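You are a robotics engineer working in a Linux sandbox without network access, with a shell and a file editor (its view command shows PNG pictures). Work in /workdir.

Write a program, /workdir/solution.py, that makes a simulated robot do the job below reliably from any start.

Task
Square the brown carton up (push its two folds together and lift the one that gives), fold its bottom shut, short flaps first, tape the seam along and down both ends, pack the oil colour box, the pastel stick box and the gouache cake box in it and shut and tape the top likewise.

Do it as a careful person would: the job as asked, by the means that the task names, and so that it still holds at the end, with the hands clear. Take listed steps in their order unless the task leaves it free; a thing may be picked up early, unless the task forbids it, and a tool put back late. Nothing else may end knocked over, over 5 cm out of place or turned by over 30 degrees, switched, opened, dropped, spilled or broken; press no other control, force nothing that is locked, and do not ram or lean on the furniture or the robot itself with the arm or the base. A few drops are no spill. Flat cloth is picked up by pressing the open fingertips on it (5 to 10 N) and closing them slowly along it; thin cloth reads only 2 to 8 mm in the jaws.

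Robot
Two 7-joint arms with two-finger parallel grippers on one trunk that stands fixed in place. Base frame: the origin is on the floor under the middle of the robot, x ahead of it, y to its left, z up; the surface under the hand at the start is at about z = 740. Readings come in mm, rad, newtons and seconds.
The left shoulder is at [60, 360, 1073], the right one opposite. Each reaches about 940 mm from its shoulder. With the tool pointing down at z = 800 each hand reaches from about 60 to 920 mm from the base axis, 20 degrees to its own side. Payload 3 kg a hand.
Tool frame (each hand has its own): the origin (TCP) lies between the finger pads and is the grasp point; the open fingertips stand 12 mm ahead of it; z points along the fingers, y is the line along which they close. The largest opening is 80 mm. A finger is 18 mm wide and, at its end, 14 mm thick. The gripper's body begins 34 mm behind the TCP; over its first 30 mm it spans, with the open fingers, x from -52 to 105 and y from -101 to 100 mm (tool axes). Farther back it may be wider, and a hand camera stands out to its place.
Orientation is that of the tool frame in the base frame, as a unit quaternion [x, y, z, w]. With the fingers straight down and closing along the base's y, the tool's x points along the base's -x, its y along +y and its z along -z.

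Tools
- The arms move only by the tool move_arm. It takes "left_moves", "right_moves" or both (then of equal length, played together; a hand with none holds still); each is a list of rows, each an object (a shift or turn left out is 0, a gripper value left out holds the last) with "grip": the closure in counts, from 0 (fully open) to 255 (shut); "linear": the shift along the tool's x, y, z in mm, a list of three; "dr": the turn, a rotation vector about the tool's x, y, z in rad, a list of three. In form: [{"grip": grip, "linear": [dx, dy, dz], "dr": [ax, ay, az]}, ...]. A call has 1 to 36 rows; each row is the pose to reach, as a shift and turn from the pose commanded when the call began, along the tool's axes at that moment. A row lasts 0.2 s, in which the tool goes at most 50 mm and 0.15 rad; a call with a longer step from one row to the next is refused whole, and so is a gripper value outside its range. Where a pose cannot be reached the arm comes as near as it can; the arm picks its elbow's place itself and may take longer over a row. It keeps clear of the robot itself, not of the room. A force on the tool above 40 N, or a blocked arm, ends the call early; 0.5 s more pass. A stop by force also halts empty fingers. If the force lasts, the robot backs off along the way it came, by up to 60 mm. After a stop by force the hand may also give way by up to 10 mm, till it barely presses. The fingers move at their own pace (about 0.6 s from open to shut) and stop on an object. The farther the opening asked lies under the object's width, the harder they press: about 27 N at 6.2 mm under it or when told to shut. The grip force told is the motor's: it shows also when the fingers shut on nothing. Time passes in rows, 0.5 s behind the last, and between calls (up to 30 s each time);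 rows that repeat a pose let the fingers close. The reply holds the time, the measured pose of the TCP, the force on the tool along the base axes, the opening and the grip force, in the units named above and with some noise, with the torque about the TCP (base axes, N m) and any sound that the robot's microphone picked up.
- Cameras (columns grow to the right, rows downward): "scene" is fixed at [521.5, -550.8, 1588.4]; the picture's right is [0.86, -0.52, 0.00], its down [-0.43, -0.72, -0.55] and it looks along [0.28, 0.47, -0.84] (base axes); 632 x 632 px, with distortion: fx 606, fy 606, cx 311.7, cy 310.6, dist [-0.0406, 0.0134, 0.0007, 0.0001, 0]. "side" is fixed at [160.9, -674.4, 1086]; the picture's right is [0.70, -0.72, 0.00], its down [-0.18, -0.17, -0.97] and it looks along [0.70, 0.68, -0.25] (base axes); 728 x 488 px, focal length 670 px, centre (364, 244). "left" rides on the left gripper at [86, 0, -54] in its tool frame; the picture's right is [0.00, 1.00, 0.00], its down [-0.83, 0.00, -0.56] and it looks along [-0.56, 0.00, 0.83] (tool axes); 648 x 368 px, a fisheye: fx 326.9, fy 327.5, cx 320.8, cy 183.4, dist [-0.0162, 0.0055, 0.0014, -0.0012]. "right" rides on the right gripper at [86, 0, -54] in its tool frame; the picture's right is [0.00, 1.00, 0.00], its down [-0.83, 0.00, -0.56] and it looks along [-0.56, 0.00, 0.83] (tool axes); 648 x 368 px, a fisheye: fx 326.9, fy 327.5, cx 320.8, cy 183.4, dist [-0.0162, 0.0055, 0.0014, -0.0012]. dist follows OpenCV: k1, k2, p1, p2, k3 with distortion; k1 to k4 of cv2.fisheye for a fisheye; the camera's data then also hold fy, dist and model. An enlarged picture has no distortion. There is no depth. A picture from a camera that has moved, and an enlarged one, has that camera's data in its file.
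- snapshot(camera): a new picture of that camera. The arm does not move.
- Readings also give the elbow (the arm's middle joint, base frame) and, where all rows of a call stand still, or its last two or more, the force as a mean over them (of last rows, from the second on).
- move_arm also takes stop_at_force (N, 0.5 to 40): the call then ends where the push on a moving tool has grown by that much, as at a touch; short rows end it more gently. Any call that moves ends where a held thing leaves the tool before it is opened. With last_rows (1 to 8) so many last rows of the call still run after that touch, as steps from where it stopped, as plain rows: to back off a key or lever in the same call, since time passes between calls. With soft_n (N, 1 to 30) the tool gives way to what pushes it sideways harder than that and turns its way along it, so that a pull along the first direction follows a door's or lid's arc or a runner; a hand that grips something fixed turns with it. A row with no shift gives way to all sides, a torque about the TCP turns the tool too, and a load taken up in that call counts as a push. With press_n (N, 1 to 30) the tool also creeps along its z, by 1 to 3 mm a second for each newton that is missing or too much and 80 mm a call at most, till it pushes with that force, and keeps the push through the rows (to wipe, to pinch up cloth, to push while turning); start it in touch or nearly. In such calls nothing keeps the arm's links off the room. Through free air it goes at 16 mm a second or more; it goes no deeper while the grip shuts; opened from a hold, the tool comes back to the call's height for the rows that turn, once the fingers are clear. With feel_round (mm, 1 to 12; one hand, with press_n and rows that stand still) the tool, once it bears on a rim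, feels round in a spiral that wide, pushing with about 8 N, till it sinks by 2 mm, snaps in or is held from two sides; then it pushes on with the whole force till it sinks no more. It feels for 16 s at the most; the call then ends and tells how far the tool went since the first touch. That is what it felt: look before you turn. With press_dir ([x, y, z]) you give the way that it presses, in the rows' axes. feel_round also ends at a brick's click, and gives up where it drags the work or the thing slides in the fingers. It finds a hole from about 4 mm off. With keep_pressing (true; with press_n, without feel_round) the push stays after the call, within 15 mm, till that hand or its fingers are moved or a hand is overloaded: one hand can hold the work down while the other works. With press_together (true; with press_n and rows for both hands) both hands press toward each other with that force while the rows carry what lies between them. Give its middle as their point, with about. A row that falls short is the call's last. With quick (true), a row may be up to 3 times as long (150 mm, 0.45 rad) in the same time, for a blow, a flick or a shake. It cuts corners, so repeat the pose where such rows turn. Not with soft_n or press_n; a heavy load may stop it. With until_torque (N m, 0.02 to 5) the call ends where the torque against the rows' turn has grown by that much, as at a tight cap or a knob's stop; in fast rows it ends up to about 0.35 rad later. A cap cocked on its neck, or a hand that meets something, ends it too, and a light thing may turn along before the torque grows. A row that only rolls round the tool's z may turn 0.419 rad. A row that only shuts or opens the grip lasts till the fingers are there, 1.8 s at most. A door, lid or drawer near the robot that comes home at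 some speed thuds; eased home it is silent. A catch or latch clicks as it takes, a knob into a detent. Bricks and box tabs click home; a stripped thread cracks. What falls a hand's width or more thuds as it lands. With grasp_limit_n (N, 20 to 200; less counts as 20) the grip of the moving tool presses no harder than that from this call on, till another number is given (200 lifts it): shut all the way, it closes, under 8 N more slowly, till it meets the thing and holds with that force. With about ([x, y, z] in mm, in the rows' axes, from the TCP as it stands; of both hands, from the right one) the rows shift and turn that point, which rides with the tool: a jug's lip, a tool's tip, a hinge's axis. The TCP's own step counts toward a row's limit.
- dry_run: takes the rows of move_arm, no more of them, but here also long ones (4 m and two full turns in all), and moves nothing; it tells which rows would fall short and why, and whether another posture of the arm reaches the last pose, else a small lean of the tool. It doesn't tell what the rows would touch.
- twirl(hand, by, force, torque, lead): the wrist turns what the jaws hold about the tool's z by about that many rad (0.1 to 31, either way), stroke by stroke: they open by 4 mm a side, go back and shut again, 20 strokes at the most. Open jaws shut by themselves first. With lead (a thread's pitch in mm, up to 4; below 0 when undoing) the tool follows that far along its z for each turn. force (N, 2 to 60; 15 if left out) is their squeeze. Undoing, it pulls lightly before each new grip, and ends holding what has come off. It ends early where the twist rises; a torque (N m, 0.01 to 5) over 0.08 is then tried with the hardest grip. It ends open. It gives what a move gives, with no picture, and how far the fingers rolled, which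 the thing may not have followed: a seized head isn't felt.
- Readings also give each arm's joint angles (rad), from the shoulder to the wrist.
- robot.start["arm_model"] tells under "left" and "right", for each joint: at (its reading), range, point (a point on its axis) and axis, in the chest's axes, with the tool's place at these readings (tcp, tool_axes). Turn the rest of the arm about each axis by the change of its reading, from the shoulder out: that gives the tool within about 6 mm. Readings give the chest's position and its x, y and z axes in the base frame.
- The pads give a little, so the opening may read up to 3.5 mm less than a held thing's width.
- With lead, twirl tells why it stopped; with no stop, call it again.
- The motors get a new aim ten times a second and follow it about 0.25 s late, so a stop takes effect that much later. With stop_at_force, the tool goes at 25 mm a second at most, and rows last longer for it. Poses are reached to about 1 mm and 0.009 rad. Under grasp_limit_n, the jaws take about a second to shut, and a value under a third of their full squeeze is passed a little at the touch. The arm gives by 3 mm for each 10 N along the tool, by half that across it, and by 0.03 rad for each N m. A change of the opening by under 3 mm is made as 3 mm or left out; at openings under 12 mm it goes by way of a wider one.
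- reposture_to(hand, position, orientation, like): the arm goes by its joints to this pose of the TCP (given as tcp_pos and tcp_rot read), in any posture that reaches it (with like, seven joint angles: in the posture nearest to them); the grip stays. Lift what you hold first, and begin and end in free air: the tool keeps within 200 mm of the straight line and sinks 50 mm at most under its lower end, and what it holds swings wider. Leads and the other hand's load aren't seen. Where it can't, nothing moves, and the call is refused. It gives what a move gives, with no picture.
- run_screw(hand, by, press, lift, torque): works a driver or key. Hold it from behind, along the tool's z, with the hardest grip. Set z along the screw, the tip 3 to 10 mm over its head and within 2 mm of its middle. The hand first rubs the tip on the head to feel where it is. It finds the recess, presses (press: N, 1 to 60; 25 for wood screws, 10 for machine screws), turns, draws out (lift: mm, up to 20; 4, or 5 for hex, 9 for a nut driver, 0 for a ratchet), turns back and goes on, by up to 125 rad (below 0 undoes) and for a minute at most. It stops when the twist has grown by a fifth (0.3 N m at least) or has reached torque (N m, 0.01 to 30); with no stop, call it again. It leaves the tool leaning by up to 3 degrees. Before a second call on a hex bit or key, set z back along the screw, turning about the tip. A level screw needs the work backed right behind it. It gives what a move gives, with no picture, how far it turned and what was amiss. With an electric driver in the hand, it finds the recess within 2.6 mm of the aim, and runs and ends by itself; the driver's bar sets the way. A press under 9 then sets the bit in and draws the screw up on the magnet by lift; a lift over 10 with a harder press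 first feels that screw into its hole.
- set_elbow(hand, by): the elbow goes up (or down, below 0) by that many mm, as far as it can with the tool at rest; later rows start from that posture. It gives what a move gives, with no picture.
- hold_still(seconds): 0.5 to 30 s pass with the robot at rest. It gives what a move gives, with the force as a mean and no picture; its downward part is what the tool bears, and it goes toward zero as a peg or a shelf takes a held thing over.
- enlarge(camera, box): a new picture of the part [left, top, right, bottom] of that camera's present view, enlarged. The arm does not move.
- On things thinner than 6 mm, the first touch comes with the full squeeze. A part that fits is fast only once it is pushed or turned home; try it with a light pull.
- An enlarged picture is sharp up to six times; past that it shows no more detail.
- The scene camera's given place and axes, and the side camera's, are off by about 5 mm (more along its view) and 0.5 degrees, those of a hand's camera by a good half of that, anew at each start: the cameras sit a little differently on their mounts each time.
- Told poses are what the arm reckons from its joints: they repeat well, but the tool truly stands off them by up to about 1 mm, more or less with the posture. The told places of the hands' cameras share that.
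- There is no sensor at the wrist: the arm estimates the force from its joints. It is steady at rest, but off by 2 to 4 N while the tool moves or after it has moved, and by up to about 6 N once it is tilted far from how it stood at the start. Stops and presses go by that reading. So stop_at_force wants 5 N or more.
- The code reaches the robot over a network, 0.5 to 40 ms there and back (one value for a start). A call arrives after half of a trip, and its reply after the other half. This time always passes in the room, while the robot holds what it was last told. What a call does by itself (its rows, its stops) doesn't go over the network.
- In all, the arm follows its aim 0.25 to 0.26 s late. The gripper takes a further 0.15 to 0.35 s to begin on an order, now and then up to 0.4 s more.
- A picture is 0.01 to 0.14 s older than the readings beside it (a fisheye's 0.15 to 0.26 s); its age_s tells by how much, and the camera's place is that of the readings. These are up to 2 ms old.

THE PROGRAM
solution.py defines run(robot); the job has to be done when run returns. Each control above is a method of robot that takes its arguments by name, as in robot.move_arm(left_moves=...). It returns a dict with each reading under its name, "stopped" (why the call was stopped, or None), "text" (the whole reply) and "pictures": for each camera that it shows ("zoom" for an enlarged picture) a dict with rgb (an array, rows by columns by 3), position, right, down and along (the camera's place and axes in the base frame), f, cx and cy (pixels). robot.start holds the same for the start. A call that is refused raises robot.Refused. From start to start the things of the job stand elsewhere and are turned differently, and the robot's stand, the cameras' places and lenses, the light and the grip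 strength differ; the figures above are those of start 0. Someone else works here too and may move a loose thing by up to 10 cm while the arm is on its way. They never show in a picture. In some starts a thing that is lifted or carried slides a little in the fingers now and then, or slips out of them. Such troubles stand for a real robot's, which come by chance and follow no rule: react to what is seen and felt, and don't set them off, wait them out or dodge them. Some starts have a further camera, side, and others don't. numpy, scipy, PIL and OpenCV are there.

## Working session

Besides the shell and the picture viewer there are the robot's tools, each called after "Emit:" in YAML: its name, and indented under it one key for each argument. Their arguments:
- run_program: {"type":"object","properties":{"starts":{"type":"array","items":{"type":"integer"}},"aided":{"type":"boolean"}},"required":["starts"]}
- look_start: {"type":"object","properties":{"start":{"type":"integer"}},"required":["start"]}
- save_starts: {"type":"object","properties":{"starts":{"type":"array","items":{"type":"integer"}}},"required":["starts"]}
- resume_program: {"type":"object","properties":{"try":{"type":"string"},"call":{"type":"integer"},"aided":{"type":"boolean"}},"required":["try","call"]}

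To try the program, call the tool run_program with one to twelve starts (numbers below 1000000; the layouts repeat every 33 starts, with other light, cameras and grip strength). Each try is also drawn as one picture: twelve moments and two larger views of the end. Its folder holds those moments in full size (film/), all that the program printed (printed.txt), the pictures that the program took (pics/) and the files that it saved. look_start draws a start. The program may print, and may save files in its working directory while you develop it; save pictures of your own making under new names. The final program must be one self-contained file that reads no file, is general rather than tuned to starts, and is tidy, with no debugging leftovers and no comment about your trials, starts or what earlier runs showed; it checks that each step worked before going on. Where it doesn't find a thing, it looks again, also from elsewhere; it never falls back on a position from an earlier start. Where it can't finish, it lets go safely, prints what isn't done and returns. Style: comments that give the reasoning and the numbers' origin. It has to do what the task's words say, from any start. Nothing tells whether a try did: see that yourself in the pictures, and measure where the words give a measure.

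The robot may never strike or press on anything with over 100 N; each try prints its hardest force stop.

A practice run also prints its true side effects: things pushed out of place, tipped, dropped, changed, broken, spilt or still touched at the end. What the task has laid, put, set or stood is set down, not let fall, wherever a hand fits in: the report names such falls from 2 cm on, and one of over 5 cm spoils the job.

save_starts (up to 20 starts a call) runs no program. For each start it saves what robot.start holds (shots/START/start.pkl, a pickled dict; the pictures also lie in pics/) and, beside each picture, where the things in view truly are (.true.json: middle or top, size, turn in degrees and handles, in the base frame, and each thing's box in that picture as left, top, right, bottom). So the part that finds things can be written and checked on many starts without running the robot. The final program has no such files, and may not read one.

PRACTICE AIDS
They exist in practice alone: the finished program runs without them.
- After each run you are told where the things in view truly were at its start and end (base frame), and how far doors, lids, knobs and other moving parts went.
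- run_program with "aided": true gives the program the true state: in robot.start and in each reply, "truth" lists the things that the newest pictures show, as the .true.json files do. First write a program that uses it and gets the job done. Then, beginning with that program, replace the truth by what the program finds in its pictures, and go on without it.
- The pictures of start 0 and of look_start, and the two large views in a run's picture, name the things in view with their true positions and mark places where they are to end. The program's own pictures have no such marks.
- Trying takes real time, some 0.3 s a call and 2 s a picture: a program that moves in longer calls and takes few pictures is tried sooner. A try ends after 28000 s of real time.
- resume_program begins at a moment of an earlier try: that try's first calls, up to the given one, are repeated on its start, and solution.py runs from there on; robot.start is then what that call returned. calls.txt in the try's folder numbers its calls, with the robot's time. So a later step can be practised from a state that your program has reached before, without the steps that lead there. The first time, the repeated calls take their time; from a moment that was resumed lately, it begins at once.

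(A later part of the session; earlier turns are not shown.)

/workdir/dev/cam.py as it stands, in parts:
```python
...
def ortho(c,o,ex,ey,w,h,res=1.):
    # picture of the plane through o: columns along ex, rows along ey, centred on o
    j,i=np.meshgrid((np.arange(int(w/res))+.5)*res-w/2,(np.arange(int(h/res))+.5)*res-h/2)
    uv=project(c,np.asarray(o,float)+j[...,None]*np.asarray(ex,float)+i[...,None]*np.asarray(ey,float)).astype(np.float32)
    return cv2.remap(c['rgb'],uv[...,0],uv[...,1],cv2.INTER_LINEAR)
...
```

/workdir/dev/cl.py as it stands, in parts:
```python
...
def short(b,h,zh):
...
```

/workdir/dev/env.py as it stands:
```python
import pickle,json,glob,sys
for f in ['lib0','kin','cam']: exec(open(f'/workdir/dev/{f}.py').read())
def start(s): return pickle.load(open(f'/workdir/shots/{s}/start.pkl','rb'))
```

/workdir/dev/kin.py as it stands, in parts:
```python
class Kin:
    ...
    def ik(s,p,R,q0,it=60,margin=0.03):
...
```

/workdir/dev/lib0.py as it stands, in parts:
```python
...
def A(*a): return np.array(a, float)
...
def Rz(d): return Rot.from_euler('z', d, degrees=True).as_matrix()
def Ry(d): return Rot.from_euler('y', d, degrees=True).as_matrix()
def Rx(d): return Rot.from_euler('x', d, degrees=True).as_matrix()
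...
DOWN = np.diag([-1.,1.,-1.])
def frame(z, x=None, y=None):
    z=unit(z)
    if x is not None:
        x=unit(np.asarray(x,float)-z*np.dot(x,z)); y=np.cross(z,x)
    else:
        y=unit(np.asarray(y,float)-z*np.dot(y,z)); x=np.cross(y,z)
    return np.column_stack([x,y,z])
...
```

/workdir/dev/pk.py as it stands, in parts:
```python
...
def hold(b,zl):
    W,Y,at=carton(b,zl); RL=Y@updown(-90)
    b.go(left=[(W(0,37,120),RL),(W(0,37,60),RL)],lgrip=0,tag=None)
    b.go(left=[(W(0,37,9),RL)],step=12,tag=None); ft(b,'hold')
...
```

```bash
cd /workdir
sed 's/stops so far.*//' runs/020_start23/printed.txt | cut -c1-170;  sed 's/stops so far.*//' runs/023_start23/printed.txt | cut -c1-170; cat > tmp/t.py <<'E'
import json,glob,pickle
for s in range(33):
    T={}
    for f in glob.glob(f'/workdir/shots/{s}/pics/*.true.json'):
        j=json.load(open(f)); j=j if isinstance(j,list) else j['things']
        for t in j: T[t['name']]=t
    S=pickle.load(open(f'/workdir/shots/{s}/start.pkl','rb'))
    g=lambda n:(' %4d %4d %4d'%(*T[n]['centre'][:2],T[n]['yaw']) if n in T else ' '*15)
    print('%2d'%s,*[g(n)+' |' for n in ('brown carton','oil colour box','pastel stick box','gouache cake box','red tape gun')],T['oil colour box']['foot_top_z'][0] if 'oil colour box' in T else '',[int(v) for v in S['left_tcp_pos']],[int(v) for v in S['right_tcp_pos']])
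E
python3 tmp/t.py
```

```text
  sq Lp[661.3 212.  753.4] F[-2.7 20.5  3.1] Rp[ 662.3 -174.9  751.8] F[ -1.8 -18.2   5.3] C[662.0, 93.0, 742.0] t0 rw2.0 
  90 Lp[661.1 177.2 871.3] F[-0.1  4.3  1.4] Rp[ 661.1 -110.9  871.6] F[-1.1 -1.6  2.9] C[661.0, 73.0, 803.0] t34 rw92.1 
  105 Lp[661.2 167.5 882.2] F[0.2 3.4 0.9] Rp[660.3 -86.9 884.3] F[ 1.4 -0.2  0.8] C[661.0, 67.0, 810.0] t38 rw107.2 
  120 Lp[661.2 160.7 887.5] F[0.8 4.8 0.3] Rp[661.3 -57.1 893.3] F[ 1.8 -1.8  0.9] C[662.0, 63.0, 814.0] t41 rw122.7 
  130 Lp[660.6 157.3 888.7] F[-0.2  6.8 -0.8] Rp[660.9 -34.6 896.1] F[ 0.3 -1.7  2.3] C[662.0, 61.0, 815.0] t42 rw133.1 
  held Lp[661.1 156.9 888.5] F[-0.1  6.  -0.9] Rp[660.7 -34.6 895.9] F[ 0.2 -1.3  2.3] C[662.0, 60.0, 815.0] t42 rw133.2 
  i-5 Lp[661.3 164.6 888.4] F[ 0.5  5.8 -0.5] Rp[660.8 -41.3 895.5] F[ 0.7 -0.6  2.3] C[662.0, 68.0, 815.0] t42 rw127.6 
  i-12 Lp[660.9 170.5 888.4] F[ 0.6  5.3 -1. ] Rp[660.8 -48.9 895.8] F[1.1 0.2 1.9] C[661.0, 74.0, 815.0] t42 rw122.2 
  i-20 Lp[661.5 178.7 888.2] F[ 0.3  5.  -0.4] Rp[660.9 -56.4 895.3] F[0.9 1.5 1.1] C[662.0, 82.0, 815.0] t42 rw115.4 
  i-28 Lp[661.2 187.2 888.2] F[ 0.2  5.4 -0.8] Rp[661.1 -64.2 895.6] F[ 0.7 -0.4  2.3] C[662.0, 90.0, 815.0] t42 rw106.8 
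  i-36 Lp[661.6 194.8 888.3] F[-0.4  3.8  0.5] Rp[661.  -71.4 895.5] F[0.1 1.4 1.3] C[662.0, 97.0, 812.0] t40 rw61.4 
  i-45 Lp[661.2 204.3 888.4] F[-0.1  4.1  1. ] Rp[661.3 -81.5 895.7] F[0.3 1.1 1.1] C[662.0, 126.0, 742.0] t0 rw63.7 
  i-55 Lp[661.3 213.4 888.5] F[-0.6  3.8  0.7] Rp[660.8 -91.6 896.2] F[0.7 1.8 0.9] C[662.0, 126.0, 742.0] t0 rw63.7 
  i-70 Lp[661.2 229.  888.5] F[-0.1  4.3  0.5] Rp[ 660.5 -106.6  896.1] F[2.4 1.3 0.7] C[662.0, 126.0, 742.0] t0 rw63.7 
  rest Lp[661.4 229.  888.4] F[-0.4  4.5  0.1] Rp[ 660.6 -106.6  896. ] F[2.4 1.2 0.7] C[662.0, 126.0, 742.0] t0 rw63.7 
[73.1] pre | l p[ 560.5  400.5 1050.2] e[0.5 0.5 0.2] a0.6 F[ 1.1 -0.8  1.4] o41.0 | r p[490.3  70.4 881.7] e[ 0.3  0.4 -0.3] a0.2 F[2.  2.  4.4] o48.3
[74.0] at | r p[564.7  70.  880.6] e[-0.3  0.  -0.4] a0.1 F[0.3 4.1 2.8] o48.3
[77.8] grip | r p[565.6  69.9 881.2] e[ 0.6 -0.1  0.2] a0.1 F[0.6 4.  2.3] o3.4
   T: C[661.0, 123.0, 742.0] y-90.0 t0 bbf=-0 btf=0 fbf=0 ftf=0 lbf=0 ltf=0 rbf=0 rtf=0 rw=65 
[78.8] lift | r p[565.4  69.9 960.3] e[ 0.4 -0.1  0.3] a0.2 F[2.4 5.6 1.8] o3.4
   T: C[656.0, 96.0, 810.0] y-90.0 t2 bbf=1 btf=0 fbf=0 ftf=0 lbf=0 ltf=0 rbf=0 rtf=0 rw=76 
[81.7] turn | r p[ 660.    -0.1 1020.4] e[ 0.  -0.1  0.4] a0.6 F[ 1.6  1.1 -0.1] o3.4
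   T: C[514.0, 24.0, 917.0] y-90.0 t87 bbf=-2 btf=0 fbf=0 ftf=0 lbf=0 ltf=0 rbf=0 rtf=0 rw=77 
[84.6] yaw | r p[ 630.  -140.3 1020.3] e[ 0.  -0.3  0.3] a0.4 F[0.7 3.7 0.9] o3.4
   T: C[652.0, 8.0, 918.0] y-180.0 t88 bbf=-2 btf=0 fbf=0 ftf=0 lbf=0 ltf=0 rbf=0 rtf=0 rw=77 
[85.8] low | r p[ 629.6 -140.2  974.8] e[-0.4 -0.2 -0.2] a0.5 F[0.4 1.5 2. ] o3.4
   T: C[653.0, 8.0, 873.0] y180.0 t88 bbf=-2 btf=0 fbf=0 ftf=0 lbf=0 ltf=0 rbf=0 rtf=0 rw=77 
[86.8] low | r p[ 629.6 -139.8  962.3] e[-0.4  0.2  0.3] a0.3 F[0.9 3.3 2.6] o3.4
   T: C[653.0, 9.0, 864.0] y180.0 t89 bbf=-1 btf=0 fbf=0 ftf=0 lbf=0 ltf=0 rbf=0 rtf=0 rw=77 
[88.0] grip | r p[ 629.6 -139.8  962.3] e[-0.4  0.2  0.3] a0.3 F[0.6 3.  3.1] o33.4
[88.9] up | r p[ 629.5 -140.1 1050.7] e[-0.5 -0.1  0.7] a0.3 F[1.2 2.1 1.2] o33.4
   T: C[653.0, 7.0, 864.0] y180.0 t90 bbf=-1 btf=0 fbf=0 ftf=0 lbf=0 ltf=0 rbf=0 rtf=0 rw=77 
brown carton [653.0, 7.0, 864.0]
oil colour box [800.0, 385.0, 755.0]
Traceback (most recent call last):
  File "solution.py", line 217, in run
    for n,t in T.items(): print(n,t['centre'])
                                  ~^^^^^^^^^^
KeyError: 'centre'
 0   725  -85  -90 |   642  235 -177 |   711   65   12 |   904  115  130 |                 | 740.0 [569, 208, 978] [539, -200, 1077]
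 1   645 -214 -109 |   681   11    5 |   616  128   62 |   829   64  -12 |   654 -566   10 | 740.0 [653, 141, 1035] [544, -383, 1015]
 2   690  -93 -100 |   614  274   22 |   545  151  155 |   718  131  -65 |                 | 740.0 [560, 242, 1002] [499, -186, 1034]
 3   709  -65  -76 |   543  157  -82 |   639  182  -90 |   828  144 -128 |   654 -416   10 | 740.0 [523, 208, 979] [618, -256, 1000]
 4   748 -246  -88 |   674  104  -21 |   668  -43   79 |   866   40  -47 |   704 -616   10 | 740.0 [417, 582, 979] [516, -363, 1047]
 5   650 -128  -78 |   539  123  127 |   676  222  -74 |   747   88 -171 |   654 -466   10 | 740.0 [522, 206, 1025] [592, -248, 983]
 6                 |   607  -19   79 |   733  -44  -80 |   719  120  103 |   754 -616   10 | 740.0 [480, 61, 1013] [512, -334, 981]
 7   652 -186  -86 |   529   72   93 |   651   -5   14 |   826  -15 -111 |                 | 740.0 [649, 111, 1061] [598, -316, 1041]
 8   712  -82  -97 |   571  147 -160 |   812  109  -66 |   739  258  153 |   704 -416   10 | 740.0 [647, 231, 1073] [564, -275, 1005]
 9   647  -77  -79 |   620  182  -82 |   747  116   11 |   897   79  -66 |                 | 740.0 [652, 239, 1071] [560, -269, 1068]
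10   667 -199 -103 |   585   10  -92 |   694    9 -138 |   782  136 -155 |                 | 740.0 [522, 153, 1050] [446, -328, 1059]
11   630  -76  -60 |   583  145   69 |   693  139  -93 |   802  117  103 |   704 -466   10 | 740.0 [488, 226, 1012] [577, -255, 1009]
12   648 -123 -100 |   524  111  -86 |   632  191   85 |   754  238   39 |   654 -466   10 | 740.0 [543, 209, 1022] [460, -251, 1029]
13   675 -185  -90 |   585   78  -75 |   746  119  114 |   807    5 -169 |                 | 740.0 [636, 215, 1063] [439, -269, 1053]
14   712 -216  -86 |   726  108 -153 |   736  -27  -96 |   878 -162   97 |                 | 740.0 [553, 120, 1004] [458, -339, 1072]
15   625 -235  -90 |   531    9 -130 |   669   82  -31 |   752    0    1 |                 | 740.0 [479, 70, 981] [456, -280, 1050]
16   675 -235  -90 |   600  -10  -86 |   683   18 -107 |   852  -90   97 |                 | 740.0 [682, 121, 1025] [491, -337, 1003]
17   727 -173  -89 |   649   97  -76 |   771  123  -89 |   867   87 -114 |   704 -516   10 | 740.0 [584, 218, 972] [474, -270, 1022]
18   598 -238  -17 |   773  143 -133 |   550  135 -157 |   696   22   19 |   654 -516   10 | 740.0 [407, 45, 1060] [496, -408, 991]
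19   647  -56  -85 |   631  221  144 |   826  142  179 |   799  238   25 |                 | 740.0 [563, 301, 1004] [550, -142, 1002]
20   673 -258 -106 |   519  -57 -106 |   618  -47  -79 |   748   -6  128 |                 | 740.0 [482, 53, 1027] [473, -333, 1039]
21   697 -133  -82 |   562   24   85 |   816   39  -85 |   776  147 -173 |                 | 740.0 [682, 149, 1046] [490, -299, 1059]
22   662 -113 -105 |   590  132  -66 |   707  161  -57 |   832  183  -77 |                 | 740.0 [599, 264, 1006] [475, -212, 1058]
23   675  -85  -90 |   626  223   42 |   867  157   64 |   730  188  -84 |                 | 740.0 [508, 256, 1004] [575, -168, 1059]
24   725 -235  -90 |   628   60  -39 |   605  -68  -94 |   826   48   85 |                 | 740.0 [566, 139, 1007] [418, -330, 1022]
25   675  -57  -77 |   542   97  -91 |   812  148   37 |   631  243  142 |   704 -466   10 | 740.0 [557, 205, 1027] [537, -224, 1058]
26   690 -196  -55 |   640   28  -66 |   794  -26  179 |   848   99   65 |   754 -566   10 | 740.0 [531, 166, 995] [610, -309, 1019]
27   587 -211    3 |   614   -2   74 |   848   84 -115 |   591  144  -14 |   654 -516   10 | 740.0 [623, 142, 985] [455, -345, 1016]
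28   675 -185  -90 |   568  102  -33 |   690   30  -95 |   835   37 -111 |                 | 740.0 [579, 147, 991] [485, -306, 1059]
29   588 -181 -100 |   763  184 -101 |   596   31  -87 |   740  -22  -99 |                 | 740.0 [576, 143, 1044] [525, -300, 1033]
30   750 -240 -105 |   671  -39  165 |   742   87  179 |   861  -38  -52 |                 | 740.0 [636, 188, 1013] [514, -385, 1069]
31   646 -251  -33 |   582   41  171 |   767  -44  -73 |   787   96   31 |   704 -566   10 | 740.0 [481, 61, 1033] [520, -377, 1014]
32   612 -112  -97 |   552  205  -77 |   641   96  -90 |   676  244 -163 |   654 -466   10 | 740.0 [552, 249, 1071] [649, -249, 1075]
```

```bash
cd /workdir; cat > tmp/k2.py <<'E'
exec(open('/workdir/dev/env.py').read()); exec(open('/workdir/dev/sq.py').read()); exec(open('/workdir/dev/pk.py').read())
S=start(23); K={h:Kin(S,h) for h in ('left','right')}
def reach(h,p,R):
    k=K[h]; best=False
    for q7 in (-2.5,-1,0.8):
        q=np.array([0,0.9,0,0.9,0,1.0,q7]); q[0]=np.arctan2(p[1]-k.pt[0][1],p[0]-60)
        q,e=k.ik(p,R,q,it=60,margin=0.12)
        if e==0: return True
    return False
for s in range(33):
    T={}
    for f in glob.glob(f'/workdir/shots/{s}/pics/*.true.json'):
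        j=json.load(open(f)); j=j if isinstance(j,list) else j['things']
        for t in j: T[t['name']]=t
    for n in ('oil colour box','pastel stick box','gouache cake box'):
        t=T[n]; c=A(*t['centre']); o=[]
        for h in ('left','right'):
            found=None
            for side,be in ((0,0),(0,22),(0,35),(0,45),(8,0),(8,22),(8,35),(8,45),(14,22),(14,40)):
                for yaw in (t['yaw'],t['yaw']+180):
                    for sd in ({side,-side}):
                        R=Rz(yaw)@Rx(sd)@Ry(be)@DOWN
                        if reach(h,c+A(0,0,8),R) and reach(h,c+A(0,0,60),R): found=(side,be)
                if found: break
            o.append(found)
            if found and found[0]==0: break
        if o[0] not in ((0,0),(0,22)): print(s,n[:4],c[:2],t['yaw'],o)
E
python3 tmp/k2.py
```

```text
0 goua [904. 115.] 130.0 [(0, 45)]
4 goua [866.  40.] -47.0 [(0, 35)]
7 goua [826. -15.] -111.0 [None, (0, 22)]
9 goua [897.  79.] -66.0 [None, None]
14 goua [ 878. -162.] 97.0 [None, (14, 22)]
16 goua [852. -90.] 97.0 [None, (14, 22)]
17 goua [867.  87.] -114.0 [None, None]
23 past [867. 157.] 64.0 [(8, 22), None]
24 goua [826.  48.] 85.0 [(8, 22), (14, 40)]
26 goua [848.  99.] 65.0 [(14, 22), None]
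27 past [848.  84.] -115.0 [(14, 22), None]
28 goua [835.  37.] -111.0 [None, (0, 45)]
30 goua [861. -38.] -52.0 [None, None]
```

```bash
mkdir -p /workdir/src; cd /workdir/src; cat > a_base.py <<'E'
"""Erect a flat carton, tape its bottom, pack three paint boxes, tape its top.

Lengths are in mm, angles in degrees, forces in N; poses are (position, rotation matrix) in the base frame.
"""
from dataclasses import dataclass, field

import cv2
import numpy as np
from scipy.optimize import least_squares
from scipy.spatial.transform import Rotation

# ---------------------------------------------------------------- the things and the robot

TABLE = 740.0                      # height of the bench, from the task's description

# The carton. Creases lie in the middle of the card, so they are a card's thickness wider than the inside.
CARD = 3.6
LENGTH, WIDTH = 220.0, 150.0       # walls from crease to crease
END, SIDE = 111.6, 76.6            # from the middle to the hinges of the short and of the long flaps
FLAP = 75.0
WALL = 96.0                        # height of the long walls
SHORT_DROP = 4.0                   # the short flaps are hinged a card's thickness lower, to lie under the long ones
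RIM_UPRIGHT = TABLE + CARD / 2 + WALL        # long flaps' hinges, with the carton on its shut bottom
RIM_INVERTED = TABLE + FLAP + 1.0 + WALL     # and with it standing on its open top flaps

# The boxes, lowest of the pile first: length, width, height.
BOXES = {'oil colour box': (125.0, 52.0, 30.0), 'pastel stick box': (95.0, 50.0, 26.0),
         'gouache cake box': (110.0, 44.0, 22.0)}

# The tape gun in its own axes: origin in the middle of its outline, x to the nose, z across its flat sides.
GUN_LEVEL = TABLE + 29.0                     # its middle plane when it lies on its side
GUN_GRIP = np.array([-54.0, -17.5, 0.0])     # on the handle, as near to the roll as the fingers fit
GUN_ROLLER = np.array([140.5, -51.0, 0.0])
ROLLER_RADIUS = 12.0

TIP = 12.5                         # fingertips ahead of the TCP
FINGER = 9.0                       # half a finger's width
OUTWARD = {'left': 1, 'right': -1}
SHOULDER = {'left': np.array([60.0, 360.0, 1073.0]), 'right': np.array([60.0, -360.0, 1073.0])}
HANDS = ('left', 'right')
DOWN = np.diag([-1.0, 1.0, -1.0])  # fingers down, closing along y, camera on the robot's side
UP = np.array([0.0, 0.0, 1.0])


class Trouble(Exception):
    """A step did not go as planned."""


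class Slipped(Trouble):
    """What the fingers held has left them."""


# ---------------------------------------------------------------- geometry

def vec(*values):
    return np.array(values, float)


def unit(v):
    return np.asarray(v, float) / np.linalg.norm(v)


def cos_sin(angle):
    return np.cos(np.radians(angle)), np.sin(np.radians(angle))


def rot(axis, angle):
    return Rotation.from_euler(axis, angle, degrees=True).as_matrix()


def wrap(angle, around=0.0, period=360.0):
    return (angle - around + period / 2) % period - period / 2 + around


def bearing(v):
    return np.degrees(np.arctan2(v[1], v[0]))


def pointing_down(yaw, lean=0.0):
    """Fingers down, turned by yaw; a positive lean raises the camera's side, a negative one lowers it."""
    return rot('z', yaw) @ rot('y', lean) @ DOWN


def in_reach(hand, position, rotation):
    """Whether the wrist's centre, 210 behind the TCP and 88 toward the arm, stays 10 short of the stretched arm."""
    wrist = position - 210 * rotation[:, 2] - SHOULDER[hand]
    along = wrist @ rotation[:, 2]
    return np.hypot(along, np.sqrt(wrist @ wrist - along ** 2) - 88) < 705


@dataclass
class Place:
    """A point and a turn about the vertical: the axes in which a step's moves are laid out."""
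    origin: np.ndarray
    yaw: float

    @property
    def turn(self):
        return rot('z', self.yaw)

    def at(self, x, y, z=0.0):
        return self.origin + self.turn @ vec(x, y, z)

    def pose(self, position, rotation):
        return self.at(*position), self.turn @ rotation

    def local(self, points):
        return (points - self.origin) @ self.turn


@dataclass
class Standing(Place):
    """The carton on end: origin in the middle of its upper rim, x along the seam and away from the robot."""
    skew: float = 0.0                                                # by how much it is out of square
    flaps: np.ndarray = field(default_factory=lambda: np.zeros(4))   # near, far, right, left; 0 upright, 90 shut


# ---------------------------------------------------------------- the arms

def counts(opening):
    return int(round(255 * (1 - np.clip(opening, 0, 80) / 80)))


class Arms:
    """Moves the hands along poses given in the base frame, and keeps the last readings."""

    def __init__(self, robot):
        self.robot = robot
        self.last = robot.start
        self.aim = {hand: self.pose(hand) for hand in HANDS}     # rows count from the pose last commanded
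        self.holding = dict.fromkeys(HANDS, False)
        self.heard = ''

    def pose(self, hand):
        return (np.array(self.last[hand + '_tcp_pos'], float),
                Rotation.from_quat(self.last[hand + '_tcp_rot']).as_matrix())

    def force(self, hand):
        return np.array(self.last[hand + '_contact_force'], float)

    def opening(self, hand):
        return self.last[hand + '_opening']

    def _call(self, method, **arguments):
        self.last = getattr(self.robot, method)(**arguments)
        self.heard += ' '.join(line for line in self.last['text'].split('\n') if line.startswith('heard'))

    def _steps(self, ways, step, turn):
        """Cuts the hands' ways into rows, so that both reach each of their way points together."""
        here = {hand: self.aim[hand] for hand in ways}
        steps = []
        for points in zip(*ways.values()):
            legs = {}
            for hand, (position, rotation) in zip(ways, points):
                p, r = here[hand]
                here[hand] = (p if position is None else position, r if rotation is None else rotation)
                legs[hand] = (p, here[hand][0] - p, r, Rotation.from_matrix(here[hand][1] @ r.T).as_rotvec())
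            n = max(max(np.linalg.norm(shift) / step, np.degrees(np.linalg.norm(spin)) / turn)
                    for _, shift, _, spin in legs.values())
            n = max(1, int(np.ceil(n)))
            steps += [{hand: (p + shift * i / n, Rotation.from_rotvec(spin * i / n).as_matrix() @ r)
                       for hand, (p, shift, r, spin) in legs.items()} for i in range(1, n + 1)]
        return steps

    def _row(self, hand, pose, opening):
        p, r = self.aim[hand]
        row = {'linear': (r.T @ (pose[0] - p)).tolist(), 'dr': Rotation.from_matrix(r.T @ pose[1]).as_rotvec().tolist()}
        return row if opening is None else {**row, 'grip': counts(opening)}

    def move(self, ways, step=45.0, turn=8.0, opening=None, until_force=None):
        """Plays {hand: [(position, rotation), ...]}, at most step mm and turn degrees a row; None keeps what is.

        With until_force it tells whether a touch ended the move; any other stop raises Trouble.
        """
        steps = self._steps(ways, step, turn)
        options = {} if until_force is None else {'stop_at_force': until_force}
        restarts = 0
        while steps:
            batch = steps[:36]
            rows = {hand + '_moves': [self._row(hand, s[hand], opening) for s in batch] for hand in ways}
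            self._call('move_arm', **rows, **options)
            stopped = self.last['stopped'] or ''
            if not stopped and 'out of reach' not in self.last['text']:
                self.aim.update(batch[-1])
                steps = steps[36:]
                continue
            self.aim.update({hand: self.pose(hand) for hand in ways})
            if 'left the tool' in stopped:
                if any(self.holding.values()) or restarts > 3:
                    raise Slipped(stopped)
                # Shut fingers that push card count as holding it, and stop when it parts from them: just go on.
                restarts += 1
                gaps = [sum(np.linalg.norm(s[hand][0] - self.aim[hand][0]) for hand in ways) for s in batch]
                rest = steps[int(np.argmin(gaps)):]
                steps = self._steps({hand: [s[hand] for s in rest] for hand in ways}, step, turn)
            elif stopped and until_force is not None:
                return True
            else:
                raise Trouble(stopped or 'a pose was out of reach')
        return False

    def go(self, hand, *way, **options):
        return self.move({hand: way}, **options)

    def both(self, pose, *stations, **options):
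        """Moves both hands through pose(hand, *station) for each station."""
        return self.move({hand: [pose(hand, *station) for station in stations] for hand in HANDS}, **options)

    def shift(self, hand, by, **options):
        return self.go(hand, (self.aim[hand][0] + by, None), **options)

    def trim(self, *hands):
        """In free air, takes the readings for the aim, so that the arm's small lag is not carried into fine work."""
        self.aim.update({hand: self.pose(hand) for hand in hands})

    def grip(self, hand, opening, limit=None):
        options = {} if limit is None else {'grasp_limit_n': limit}
        self._call('move_arm', **{hand + '_moves': [{'grip': counts(opening)}]}, **options)

    def rest(self, seconds=0.5):
        self._call('hold_still', seconds=seconds)

    def yaw(self, hand):
        """The yaw of a hand that points down, counted on past 180 as its last joint has it."""
        position, rotation = self.aim[hand]
        by_joint = np.degrees(self.last[hand + '_joint angles'][6]) + bearing(position - SHOULDER[hand])
        return wrap(bearing(rotation[:, 1]) - 90, by_joint)

    def swing(self, hand, position, yaw, lean=0.0):
        """The way to a downward pose that turns the hand the way round that its last joint allows."""
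        p0, r0 = self.aim[hand]
        yaw0, lean0 = self.yaw(hand), np.degrees(np.arcsin(r0[2, 0]))
        yaw = wrap(yaw, bearing(position - SHOULDER[hand]) - 45)       # the joint runs from -209 to 119
        return [(p0 + (position - p0) * k, pointing_down(yaw0 + (yaw - yaw0) * k, lean0 + (lean - lean0) * k))
                for k in (1 / 3, 2 / 3, 1)]

    def travel(self, hand, position, yaw, lean=0.0, **options):
        self.go(hand, *self.swing(hand, position, yaw, lean), **options)

    def park(self, *hands):
        """Up and aside, and into the plain elbow-up posture, from which every step's poses are well in range."""
        for hand in hands:
            side = OUTWARD[hand]
            home, yaw = vec(500, side * 380, 1100), -side * 45
            p = self.aim[hand][0]
            if p[2] < 1000 and in_reach(hand, vec(p[0], p[1], 1000), self.aim[hand][1]):
                self.go(hand, (vec(p[0], p[1], 1000), None))
            self.travel(hand, home, yaw, opening=80)
            if abs(self.last[hand + '_joint angles'][2]) > 0.5:
                self._call('reposture_to', hand=hand, position=home.tolist(),
                           orientation=Rotation.from_matrix(pointing_down(yaw)).as_quat().tolist(),
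                           like=[0.0, -0.2, 0.0, 2.2, 0.0, 1.1, np.radians(yaw)])
            self.trim(hand)
E
cat > c_steps.py <<'E'


# ---------------------------------------------------------------- room on the bench

def outline(place, length, width, spacing=8.0):
    """Points all over a rectangle."""
    x, y = np.meshgrid(*(np.linspace(-s / 2, s / 2, int(s / spacing) + 2) for s in (length, width)))
    return place.origin + np.column_stack([x.ravel(), y.ravel(), 0 * x.ravel()]) @ place.turn.T


def clearance(points, rectangles):
    """The least distance, seen from above, from the points to any (place, length, width)."""
    gaps = [np.linalg.norm(np.maximum(np.abs(place.local(points)[:, :2]) - vec(length, width) / 2, 0), axis=1).min()
            for place, length, width in rectangles]
    return min(gaps, default=1e3)


FLAT_SIZE = (2 * FLAP + WALL + 1.0, LENGTH + WIDTH)
PACK_LEAN = 22.0       # at this lean the hand, 166 across camera and motor, passes between the spread flaps
PACK_OFFSET = 9.0      # and this far toward its camera from the carton's middle it has equal room on both sides
SHELF = 250.0          # boxes wait left of this y, clear of the flat carton and of the hands that turn it over


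class Job:
    """The steps of the task. Each looks before it acts and checks what it did."""

    def __init__(self, robot):
        self.arms = Arms(robot)
        self.eyes = Eyes(robot, self.arms)
        self.edge = self.flat = self.gun = self.spot = self.carton = None
        self.boxes = {}

    def survey(self):
        self.edge, self.flat, self.gun, self.boxes = self.eyes.survey()
        # The carton is to stand near the front edge, away from the instruction card, but not so near the robot that
        # the gun's arm is cramped; a little turned, which brings its far end nearer the right shoulder.
        self.spot = Place(vec(max(self.edge + 126, 625), -75, 0), -6.0)

    # ------------------------------------------------------------ boxes

    def obstacles(self, but):
        things = [(place, *BOXES[name][:2]) for name, place in self.boxes.items() if name != but]
        return things + ([(self.flat, *FLAT_SIZE)] if self.flat else [])

    def box_grasp(self, name, lean, offsets):
        """The left hand's grasp across a box with most room for the fingers: (position, yaw, room), or None."""
        box, (_, width, _) = self.boxes[name], BOXES[name]
        best = None
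        for yaw in (box.yaw, box.yaw + 180):
            joint = wrap(yaw - bearing(box.origin - SHOULDER['left']), -45)
            for offset in offsets:
                hand = Place(Place(box.origin, yaw).at(-offset, 0, -3), yaw)     # pads on the upper 15 mm of the box
                if not -198 < joint < 108 or not all(
                        in_reach('left', hand.at(0, 0, z), pointing_down(yaw, lean)) for z in (0, 100)):
                    continue
                fingers = np.vstack([outline(Place(hand.at(0, s * (width / 2 + 19), 0), yaw), 22, 20) for s in (-1, 1)])
                room = clearance(fingers, self.obstacles(name))
                score = min(room, 8) - 0.1 * abs(offset) - 0.005 * abs(joint + 90)
                if best is None or score > best[0]:
                    best = (score, hand.origin, yaw, room)
        return best and best[1:]

    def any_grasp(self, name):
        for lean in (0.0, PACK_LEAN):
            grasp = self.box_grasp(name, lean, (0, 12, -12, 24, -24))
            if grasp and grasp[2] > 2:
                return lean, (0, 12, -12, 24, -24)
        return None

    def pick(self, name, lean, offsets):
        """Lifts a box with the left hand. Tells how the hand's yaw and place relate to the box; None if it failed."""
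        arms, (_, width, _) = self.arms, BOXES[name]
        for _ in range(4):
            grasp = self.box_grasp(name, lean, offsets)
            if not grasp:
                return None
            position, yaw, _ = grasp
            arms.travel('left', position + 100 * UP, yaw, lean, opening=width + 20)
            expected, self.boxes[name] = self.boxes[name], self.eyes.box(name, self.boxes[name])
            if np.linalg.norm(self.boxes[name].origin - expected.origin) < 15:
                break
        grasp = self.box_grasp(name, lean, offsets)
        if not grasp or grasp[2] < 1:
            return None
        position, yaw, _ = grasp
        arms.trim('left')
        arms.travel('left', position + 32 * UP, yaw, lean)
        if not arms.go('left', (position, None), step=10, until_force=10):
            arms.grip('left', 0, limit=20)           # the gentlest grip there is
            if width - 5.5 < arms.opening('left') < width + 2:
                arms.holding['left'] = True
                try:
                    arms.go('left', (position + 50 * UP, None), step=15)
                    return Place(self.boxes[name].origin, yaw).local(position)
                except Slipped:
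                    arms.holding['left'] = False
            arms.grip('left', width + 20)
        arms.go('left', (position + 100 * UP, None))
        self.boxes[name] = self.eyes.box(name, self.boxes[name])
        return None

    def release(self, name, position):
        """Lowers the held box the last bit, gently in case it sits lower in the fingers than thought, and lets go."""
        self.arms.go('left', (position, None), step=5, until_force=7)
        self.arms.holding['left'] = False
        self.arms.grip('left', BOXES[name][1] + 14)

    def shelf_place(self, name):
        """The nearest place on the left that leaves room round the box for the open fingers."""
        length, width, height = BOXES[name]
        places = [Place(vec(x, y, TABLE + height), 0.0) for y in np.arange(SHELF + 5, SHELF + 300, 15)
                  for x in np.arange(self.edge + 85, 795, 20)]
        return next(p for p in places if clearance(outline(p, length - 20, width + 60), self.obstacles(name)) > 22)

    def is_shelved(self, name):
        box = self.boxes[name]
        grasp = self.box_grasp(name, PACK_LEAN, (PACK_OFFSET,))
        return outline(box, *BOXES[name][:2])[:, 1].min() > SHELF - 35 and grasp and grasp[2] > 5

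    def shelve(self, name, lean, offsets):
        held = self.pick(name, lean, offsets)
        if held is None:
            return
        target = self.shelf_place(name)
        yaw = 180.0 if lean or wrap(self.arms.yaw('left') + 90, 45) < 0 else 0.0
        position = Place(target.origin, yaw).at(*held)
        try:
            self.arms.travel('left', position + 50 * UP, yaw, lean)
            self.arms.go('left', (position + 12 * UP, None), step=20)
            self.release(name, position)
            self.boxes[name] = target
        except Slipped:
            self.arms.holding['left'] = False
            self.boxes[name] = Place(self.arms.pose('left')[0] * vec(1, 1, 0) + target.origin[2] * UP, 0.0)
        self.arms.go('left', (self.arms.aim['left'][0] * vec(1, 1, 0) + 870 * UP, None), opening=80)
        self.boxes[name] = self.eyes.box(name, self.boxes[name])

    def draw_nearer(self, name):
        """Slides a box that cannot be grasped toward the left shoulder, or out of a jam, under a leaning fingertip."""
        arms, box, lean = self.arms, self.boxes[name], 40.0

        def pose(hand, point, heading):
            rotation = pointing_down(heading + 180, lean)
            return point - TIP * rotation[:, 2] + FINGER * rotation[:, 0], rotation

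        def plan():
            others, options = self.obstacles(name), []
            for hand in HANDS:
                heading = bearing(box.origin - SHOULDER[hand])
                if not in_reach(hand, *pose(hand, box.origin, heading)):
                    continue
                start_gap = min(clearance(outline(box, *BOXES[name][:2]), others), 6)
                for direction in range(0, 360, 15):
                    for distance in range(15, 200, 15):
                        end = Place(Place(box.origin, direction).at(distance, 0), box.yaw)
                        points = outline(end, *BOXES[name][:2])
                        gap = clearance(points, others)
                        if (gap < max(start_gap, 1) or not in_reach(hand, *pose(hand, end.origin, heading))
                                or points[:, 0].min() < self.edge + 15 or end.origin[0] > box.origin[0] + 5):
                            break
                        far = np.linalg.norm((end.origin - SHOULDER['left'])[:2])
                        options.append((max(far, 745) - 2 * min(gap, 45) + 0.05 * distance + 20 * (hand == 'right'),
                                        hand, heading, end))
            if not options:
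                raise Trouble(f'the {name} can be neither grasped nor slid')
            return min(options, key=lambda option: option[0])[1:]

        hand, heading, _ = plan()
        arms.park('left' if hand == 'right' else 'right')
        above = Place(box.origin, heading).at(-70, 0, 110)
        arms.travel(hand, above, heading + 180, 20, opening=80)
        box = self.boxes[name] = self.eyes.box(name, box, hand)
        planned, heading, end = plan()
        if planned == hand:
            arms.travel(hand, pose(hand, box.origin + 25 * UP, heading)[0], heading + 180, lean, opening=2)
            arms.trim(hand)
            # 3.5 mm give about 8 N: the fingers' friction is twice the bench's, so the box follows.
            arms.go(hand, pose(hand, box.origin - 3.5 * UP, heading), step=8)
            arms.go(hand, pose(hand, end.origin - 3.5 * UP, heading), step=15)
            arms.go(hand, pose(hand, end.origin + 30 * UP, heading), step=20)
            arms.travel(hand, Place(end.origin, heading).at(-70, 0, 110), heading + 180, 20, opening=80)
            self.boxes[name] = self.eyes.box(name, end, hand)
        if hand == 'right':
            arms.park('right')

    def clear_bench(self):
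        """Puts the boxes aside: the carton needs their room, and some lie too far off to be taken as packing needs."""
        for _ in range(14):
            waiting = sorted((name for name in self.boxes if not self.is_shelved(name)),
                             key=lambda name: np.linalg.norm(self.boxes[name].origin - SHOULDER['left']))
            if not waiting:
                return self.arms.park('left')
            ready = [name for name in waiting if self.any_grasp(name)]
            if ready:
                self.shelve(ready[0], *self.any_grasp(ready[0]))
            else:
                self.draw_nearer(waiting[0])
        raise Trouble('the boxes could not be put aside')

    # ------------------------------------------------------------ from flat to standing

    def lay_out_flat(self):
        """Slides the flat carton under the right hand's fingertips to where each hand has one fold before it."""
        arms = self.arms
        target = Place(vec(max(self.edge + 115, 660), -30, TABLE), 0.0)
        for _ in range(5):
            self.flat = flat = self.eyes.flat(self.flat)
            turn = wrap(target.yaw - flat.yaw)
            if np.linalg.norm(flat.origin - target.origin) < 18 and abs(turn) < 4:
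                return
            yaw = 20 - turn / 2
            arms.travel('right', flat.at(0, 0, 60), yaw, opening=80)
            arms.trim('right')
            press = (3 * CARD + TIP - 4.5) * UP       # 4.5 mm into its top layer are about 13 N
            arms.go('right', (flat.origin + press, None), step=12)
            # Its corners swing 222 out, so a large turn is made near the front edge, away from the instruction card.
            pivot = target.origin if abs(turn) < 25 else vec(self.edge + 125, target.origin[1], TABLE)
            arms.go('right', (pivot + press, None), (None, pointing_down(yaw + turn / 2)),
                    (None, pointing_down(yaw + turn)), (target.origin + press, None), step=20, turn=5)
            arms.shift('right', 60 * UP)
            self.flat = target
        raise Trouble('the flat carton could not be slid into place')

    def square_up(self, squeeze):
        """Pushes the folds together, lifts the one that gives, and opens the sleeve past square.

        A crease springs back to about half of its largest bend, so the sleeve is opened far past 90. For that it
        rests on its lower middle crease as a diamond; its two lower walls rise by `left` and `right` degrees.
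        """
        arms = self.arms
        crease = Place(self.flat.at(0, (WIDTH - LENGTH) / 2, 3.5), self.flat.yaw)

        def finger(hand, left, right, press, above=0.0):
            folds = {'left': LENGTH * vec(0, *cos_sin(left)), 'right': WIDTH * vec(0, *cos_sin(180 - right))}
            inward = unit(folds['right'] - folds['left']) * OUTWARD[hand]
            # Past 28 degrees the hand leans out, or its body would meet the upper wall that rises beside it.
            lean = max(0, (right if hand == 'left' else left) - 28)
            rotation = pointing_down(-90 * OUTWARD[hand], -lean)
            on_side = rotation @ vec(FINGER + 3, 0, -9.5 if hand == 'left' else -6)    # the fold bulges by 3
            return crease.pose(folds[hand] + on_side + press * inward + above * UP, rotation)

        def level(angle, press):
            cos, sin = cos_sin(angle)
            left = np.degrees(np.arctan2(WIDTH * sin, LENGTH + WIDTH * cos))
            return left, angle - left, press

        for hand in HANDS:       # both fingers of a hand stand within the 88 mm that the walls are high
            arms.travel(hand, finger(hand, 0, 1, -14, 70)[0], crease.yaw - 90 * OUTWARD[hand], opening=37)
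        arms.trim(*HANDS)
        arms.both(finger, (0, 1, -14, 20))
        arms.both(finger, (0, 1, -14), step=8)
        arms.both(finger, (0, 1, squeeze), step=5)
        arms.both(finger, (4, 1, squeeze), (8, 6, squeeze - 3), level(30, 6), step=10)
        opened = (arms.force('left') - arms.force('right')) @ crease.turn[:, 1] / 2 < 14
        if opened:
            arms.both(finger, level(60, 4), level(90, 3), level(105, 2), level(120, 2), level(136, 2), step=10)
            # Ease it down on its long wall while its spring still holds it between the fingers.
            arms.both(finger, (34, 86, 2), (24, 78, 2), (13, 73, 2), (3, 70, 1), step=10, turn=4)
            arms.both(finger, (3, 68, -30), (3, 68, -45, 40), step=15)
        else:
            arms.both(finger, (3, 2, 3), (0, 1, -14), (0, 1, -14, 70), step=10)
        arms.park(*HANDS)
        return opened and Place(crease.at(0, LENGTH / 2, -3.5), crease.yaw)

    def stand_up(self, sleeve, angle):
        """Takes the lying sleeve by its upper bottom flap and stands it bottom up, with the seam away from the robot."""
        arms = self.arms
        cos, sin = cos_sin(angle)
        level = rot('y', -90) @ pointing_down(90)           # pointing away from the robot, closing up and down
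        depth = 26.0
        grasp = vec(-WALL / 2 - FLAP + depth - TIP, WIDTH * cos, WIDTH * sin + 5)
        arms.travel('right', sleeve.at(-110, -120, 260), 90, opening=50)
        arms.go('right', sleeve.pose(grasp + vec(-65, -100, 70), rot('y', -45) @ pointing_down(90)),
                sleeve.pose(grasp + vec(-60, 0, 0), level))
        arms.go('right', sleeve.pose(grasp, level), step=20)
        arms.grip('right', 0, limit=20)
        if not 1.5 < arms.opening('right') < 6:
            raise Trouble('the flap was missed')
        arms.holding['right'] = True
        # Hanging from the flap it is about 13 out of square; the first short flap will square it and turn it by that.
        place = Place(self.spot.origin, self.spot.yaw + 9)
        foot = place.at(-5, -SIDE, RIM_INVERTED + FLAP - depth + TIP)
        arms.go('right', sleeve.pose(grasp + 80 * UP, level), step=30)
        arms.go('right', (vec(foot[0] - 30, 30, 1020), rot('y', -45) @ pointing_down(90)),
                (vec(foot[0] + 15, -20, 1015), pointing_down(90)), (foot + 35 * UP, pointing_down(place.yaw)), step=35, turn=6)
        arms.go('right', (foot - 8 * UP, None), step=5, until_force=7)
        arms.holding['right'] = False
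        arms.grip('right', 34)
        arms.shift('right', 80 * UP)
        return Standing(place.at(10, 0, RIM_INVERTED), place.yaw, -13.0)

    # ------------------------------------------------------------ shutting an end

    def look(self, flaps=None):
        """Measures the standing carton anew; flaps are the angles that they should have by now."""
        if flaps is not None:
            self.carton.flaps = vec(*flaps)
        self.carton = self.eyes.standing(self.carton)
        return self.carton

    def crease_short_flap(self, hand):
        """Bends the near (left hand) or far (right hand) short flap in to 120, so that it stays at about 60.

        The empty carton slides under half a newton, so the fingertips bear down on the flap's edge as they lead it.
        The hand works 33 off the middle, where a long flap passes between its body and its camera.
        """
        arms, carton, side = self.arms, self.carton, OUTWARD[hand]
        index = 0 if hand == 'left' else 1
        across = rot('z', carton.skew)
        hinge = vec(-side * END, 0, -SHORT_DROP) + across @ vec(0, side * 33, 0)
        rotation = pointing_down(-90 * side)

        def on_edge(angle, above=0.0):
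            cos, sin = cos_sin(angle)
            press = np.interp(angle, (20, 45), (3, 0))
            point = across @ vec(side * (FLAP * sin - CARD / 2 * cos - 4), 0, FLAP * cos + CARD / 2 * sin)
            return carton.pose(hinge + point + (TIP - press + above) * UP, rotation)

        begin = carton.flaps[index]
        if begin < 30:
            arms.travel(hand, on_edge(begin, 35)[0], carton.yaw - 90 * side, opening=2)
            arms.trim(hand)
            arms.go(hand, on_edge(begin, 8), step=20)
            arms.go(hand, *(on_edge(a) for a in np.linspace(begin, 90, 13)), step=8)
            arms.go(hand, *(on_edge(a, 4) for a in (75, 60, 45)), on_edge(45, 80), step=20)
            flaps = carton.flaps.copy()
            flaps[index] = 45
            carton.yaw, carton.skew = carton.yaw + 0.75 * carton.skew, 0.2 * carton.skew
            carton = self.look(flaps)
        # A straight stroke close to the hinge bends it further. Deeper, the camera's stalk would meet the long flap.
        stroke = vec(-side * (END - 34), side * 33, -SHORT_DROP)
        arms.travel(hand, carton.at(*(stroke + 110 * UP)), carton.yaw - 90 * side, opening=2)
        arms.trim(hand)
        arms.go(hand, (carton.at(*(stroke + 55 * UP)), None))
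        arms.go(hand, (carton.at(*(stroke - 3 * UP)), None), step=10)
        arms.go(hand, (carton.at(*(stroke + 130 * UP)), None))
        flaps = carton.flaps.copy()
        flaps[index] = 60
        self.look(flaps)

    def centre(self):
        """Takes the long flaps between both open hands, which sets them upright, and slides the carton to its spot."""
        arms, carton = self.arms, self.carton
        spot = Place(self.spot.origin + carton.origin[2] * UP, self.spot.yaw)

        def pusher(hand, place, out, height=60.0):
            rotation = pointing_down(-90 * OUTWARD[hand], -35)
            corner = vec(0, OUTWARD[hand] * (SIDE + CARD / 2 + out), height)
            return place.pose(corner - TIP * rotation[:, 2] + FINGER * rotation[:, 0], rotation)

        clear = 22 - 65 * np.sin(np.radians(min(carton.flaps[2:].min(), 0)))
        arms.move({hand: arms.swing(hand, pusher(hand, carton, clear, 130)[0], carton.yaw - 90 * OUTWARD[hand], -35)
                   for hand in HANDS}, opening=80)
        arms.trim(*HANDS)
        arms.both(pusher, (carton, clear))
        # The flaps come to bear on the short flaps' edges: about 2 degrees in if those stand, 6 if they are creased.
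        squeeze = -11.0 if carton.flaps[:2].min() > 45 else -8.0
        arms.both(pusher, (carton, 0), (carton, squeeze), step=6)
        arms.both(pusher, (spot, squeeze), step=12, turn=2)
        arms.both(pusher, (spot, 15), step=8)
        arms.both(pusher, (spot, 40, 130))
        self.carton = Standing(spot.origin, spot.yaw, carton.skew, carton.flaps)
        self.look([*carton.flaps[:2], 0, 0])

    @staticmethod
    def long_edge(hand, angle, press):
        """The middle of a long flap's free edge as the flap swings in, or a point `press` mm into it."""
        cos, sin = cos_sin(angle)
        reach = FLAP + 1 - press
        return vec(0, OUTWARD[hand] * (SIDE - reach * sin + CARD / 2 * cos), reach * cos + CARD / 2 * sin)

    def fold_long_flaps(self):
        """Folds the long flaps over the short ones, and leaves the left hand pressing on the near end of the seam.

        They jam on the short flaps' edges unless those lie flat, so the left hand holds both of those down at first.
        Their creases take 0.45 N m, so they too are led by their edges, under about 12 N.
        """
        arms, carton = self.arms, self.carton
        slanted = pointing_down(90, -42)

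        def right(angle, press):
            point = self.long_edge('right', angle, press) + vec(70, 0, 0)
            return carton.pose(point - TIP * slanted[:, 2] + np.interp(angle, (40, 90), (-2, 7)) * slanted[:, 0], slanted)

        # The left hand leans 30 toward the robot, out of the gun's way.
        leaning = pointing_down(0, -30)

        def left(angle, press):
            point = self.long_edge('left', angle, press) + vec(-92, 0, 0)
            return carton.pose(point - TIP * leaning[:, 2] - FINGER * leaning[:, 0], leaning)

        def arc(begin, end):
            angles = np.linspace(begin, end, int((end - begin) / 8) + 2)
            return [(a, np.interp(a, (24, 60), (4.5, 0))) for a in angles]

        between = (FLAP * cos_sin(carton.flaps[0])[1] - FLAP * cos_sin(carton.flaps[1])[1]) / 2
        arms.travel('left', carton.at(between, 33, 120), carton.yaw - 90, opening=80)
        arms.trim('left')
        arms.go('left', (carton.at(between, 33, 62), None))
        arms.go('left', (carton.at(between, 33, 35), None), (carton.at(0, 33, 9), None), step=12)
        arms.travel('right', right(carton.flaps[2], -60)[0], carton.yaw + 90, -42, opening=2)
        arms.trim('right')
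        arms.go('right', right(carton.flaps[2], -10))
        arms.go('right', *(right(*a) for a in arc(carton.flaps[2], 40)), step=6)
        arms.go('left', (carton.at(0, 36, 60), None), (carton.at(-20, 40, 110), None),
                carton.pose(vec(-60, 120, 150), pointing_down(-45)))
        arms.go('right', *(right(*a) for a in arc(40, 88)), step=8)
        arms.shift('right', -5 * UP)
        arms.go('left', left(carton.flaps[3], -50), opening=2)
        arms.trim('left')
        arms.go('left', left(carton.flaps[3], -10))
        arms.go('left', *(left(*a) for a in arc(carton.flaps[3], 90)), step=7)
        arms.shift('left', -6 * UP)
        arms.shift('right', -120 * arms.aim['right'][1][:, 2])
        carton.flaps = vec(90, 90, 90, 90)

    # ------------------------------------------------------------ taping

    def take_gun(self):
        arms = self.arms
        for _ in range(5):
            arms.travel('right', self.gun.at(*GUN_GRIP) + 190 * UP, self.gun.yaw, opening=60)
            expected, self.gun = self.gun, self.eyes.gun(self.gun)
            if np.linalg.norm(self.gun.origin - expected.origin) > 25:
                continue
            grasp = self.gun.at(*GUN_GRIP)
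            arms.travel('right', grasp + 45 * UP, self.gun.yaw)
            arms.trim('right')
            if not arms.go('right', (grasp, pointing_down(self.gun.yaw)), step=10, until_force=20):
                arms.grip('right', 0, limit=200)       # the roller is 200 from the fingers: they need all their force
                if 18 < arms.opening('right') < 26:
                    arms.holding['right'] = True
                    try:
                        arms.go('right', (grasp + 110 * UP, None), step=25)
                        return
                    except Slipped:
                        arms.holding['right'] = False
                arms.grip('right', 60)
            arms.go('right', (grasp + 110 * UP, None))
        raise Trouble('the tape gun could not be picked up')

    def return_gun(self):
        arms, grasp = self.arms, self.gun.at(*GUN_GRIP)
        arms.go('right', (vec(520, -330, 1040), rot('x', 45) @ DOWN), (grasp + 130 * UP, pointing_down(self.gun.yaw)),
                (grasp + 22 * UP, None))
        arms.go('right', (grasp, None), step=5, until_force=8)
        arms.holding['right'] = False
        arms.grip('right', 60)
        arms.shift('right', 150 * UP)

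    def tape(self):
        """Draws the gun up the far wall, along the seam and down the near wall, and tips it onto its blade."""
        arms, carton = self.arms, self.carton
        wall, top, tail = END + CARD / 2, CARD / 2, 60.0

        def gun_at(x, z, pitch, y=-3.0):
            turn = rot('y', pitch) @ rot('x', 90)
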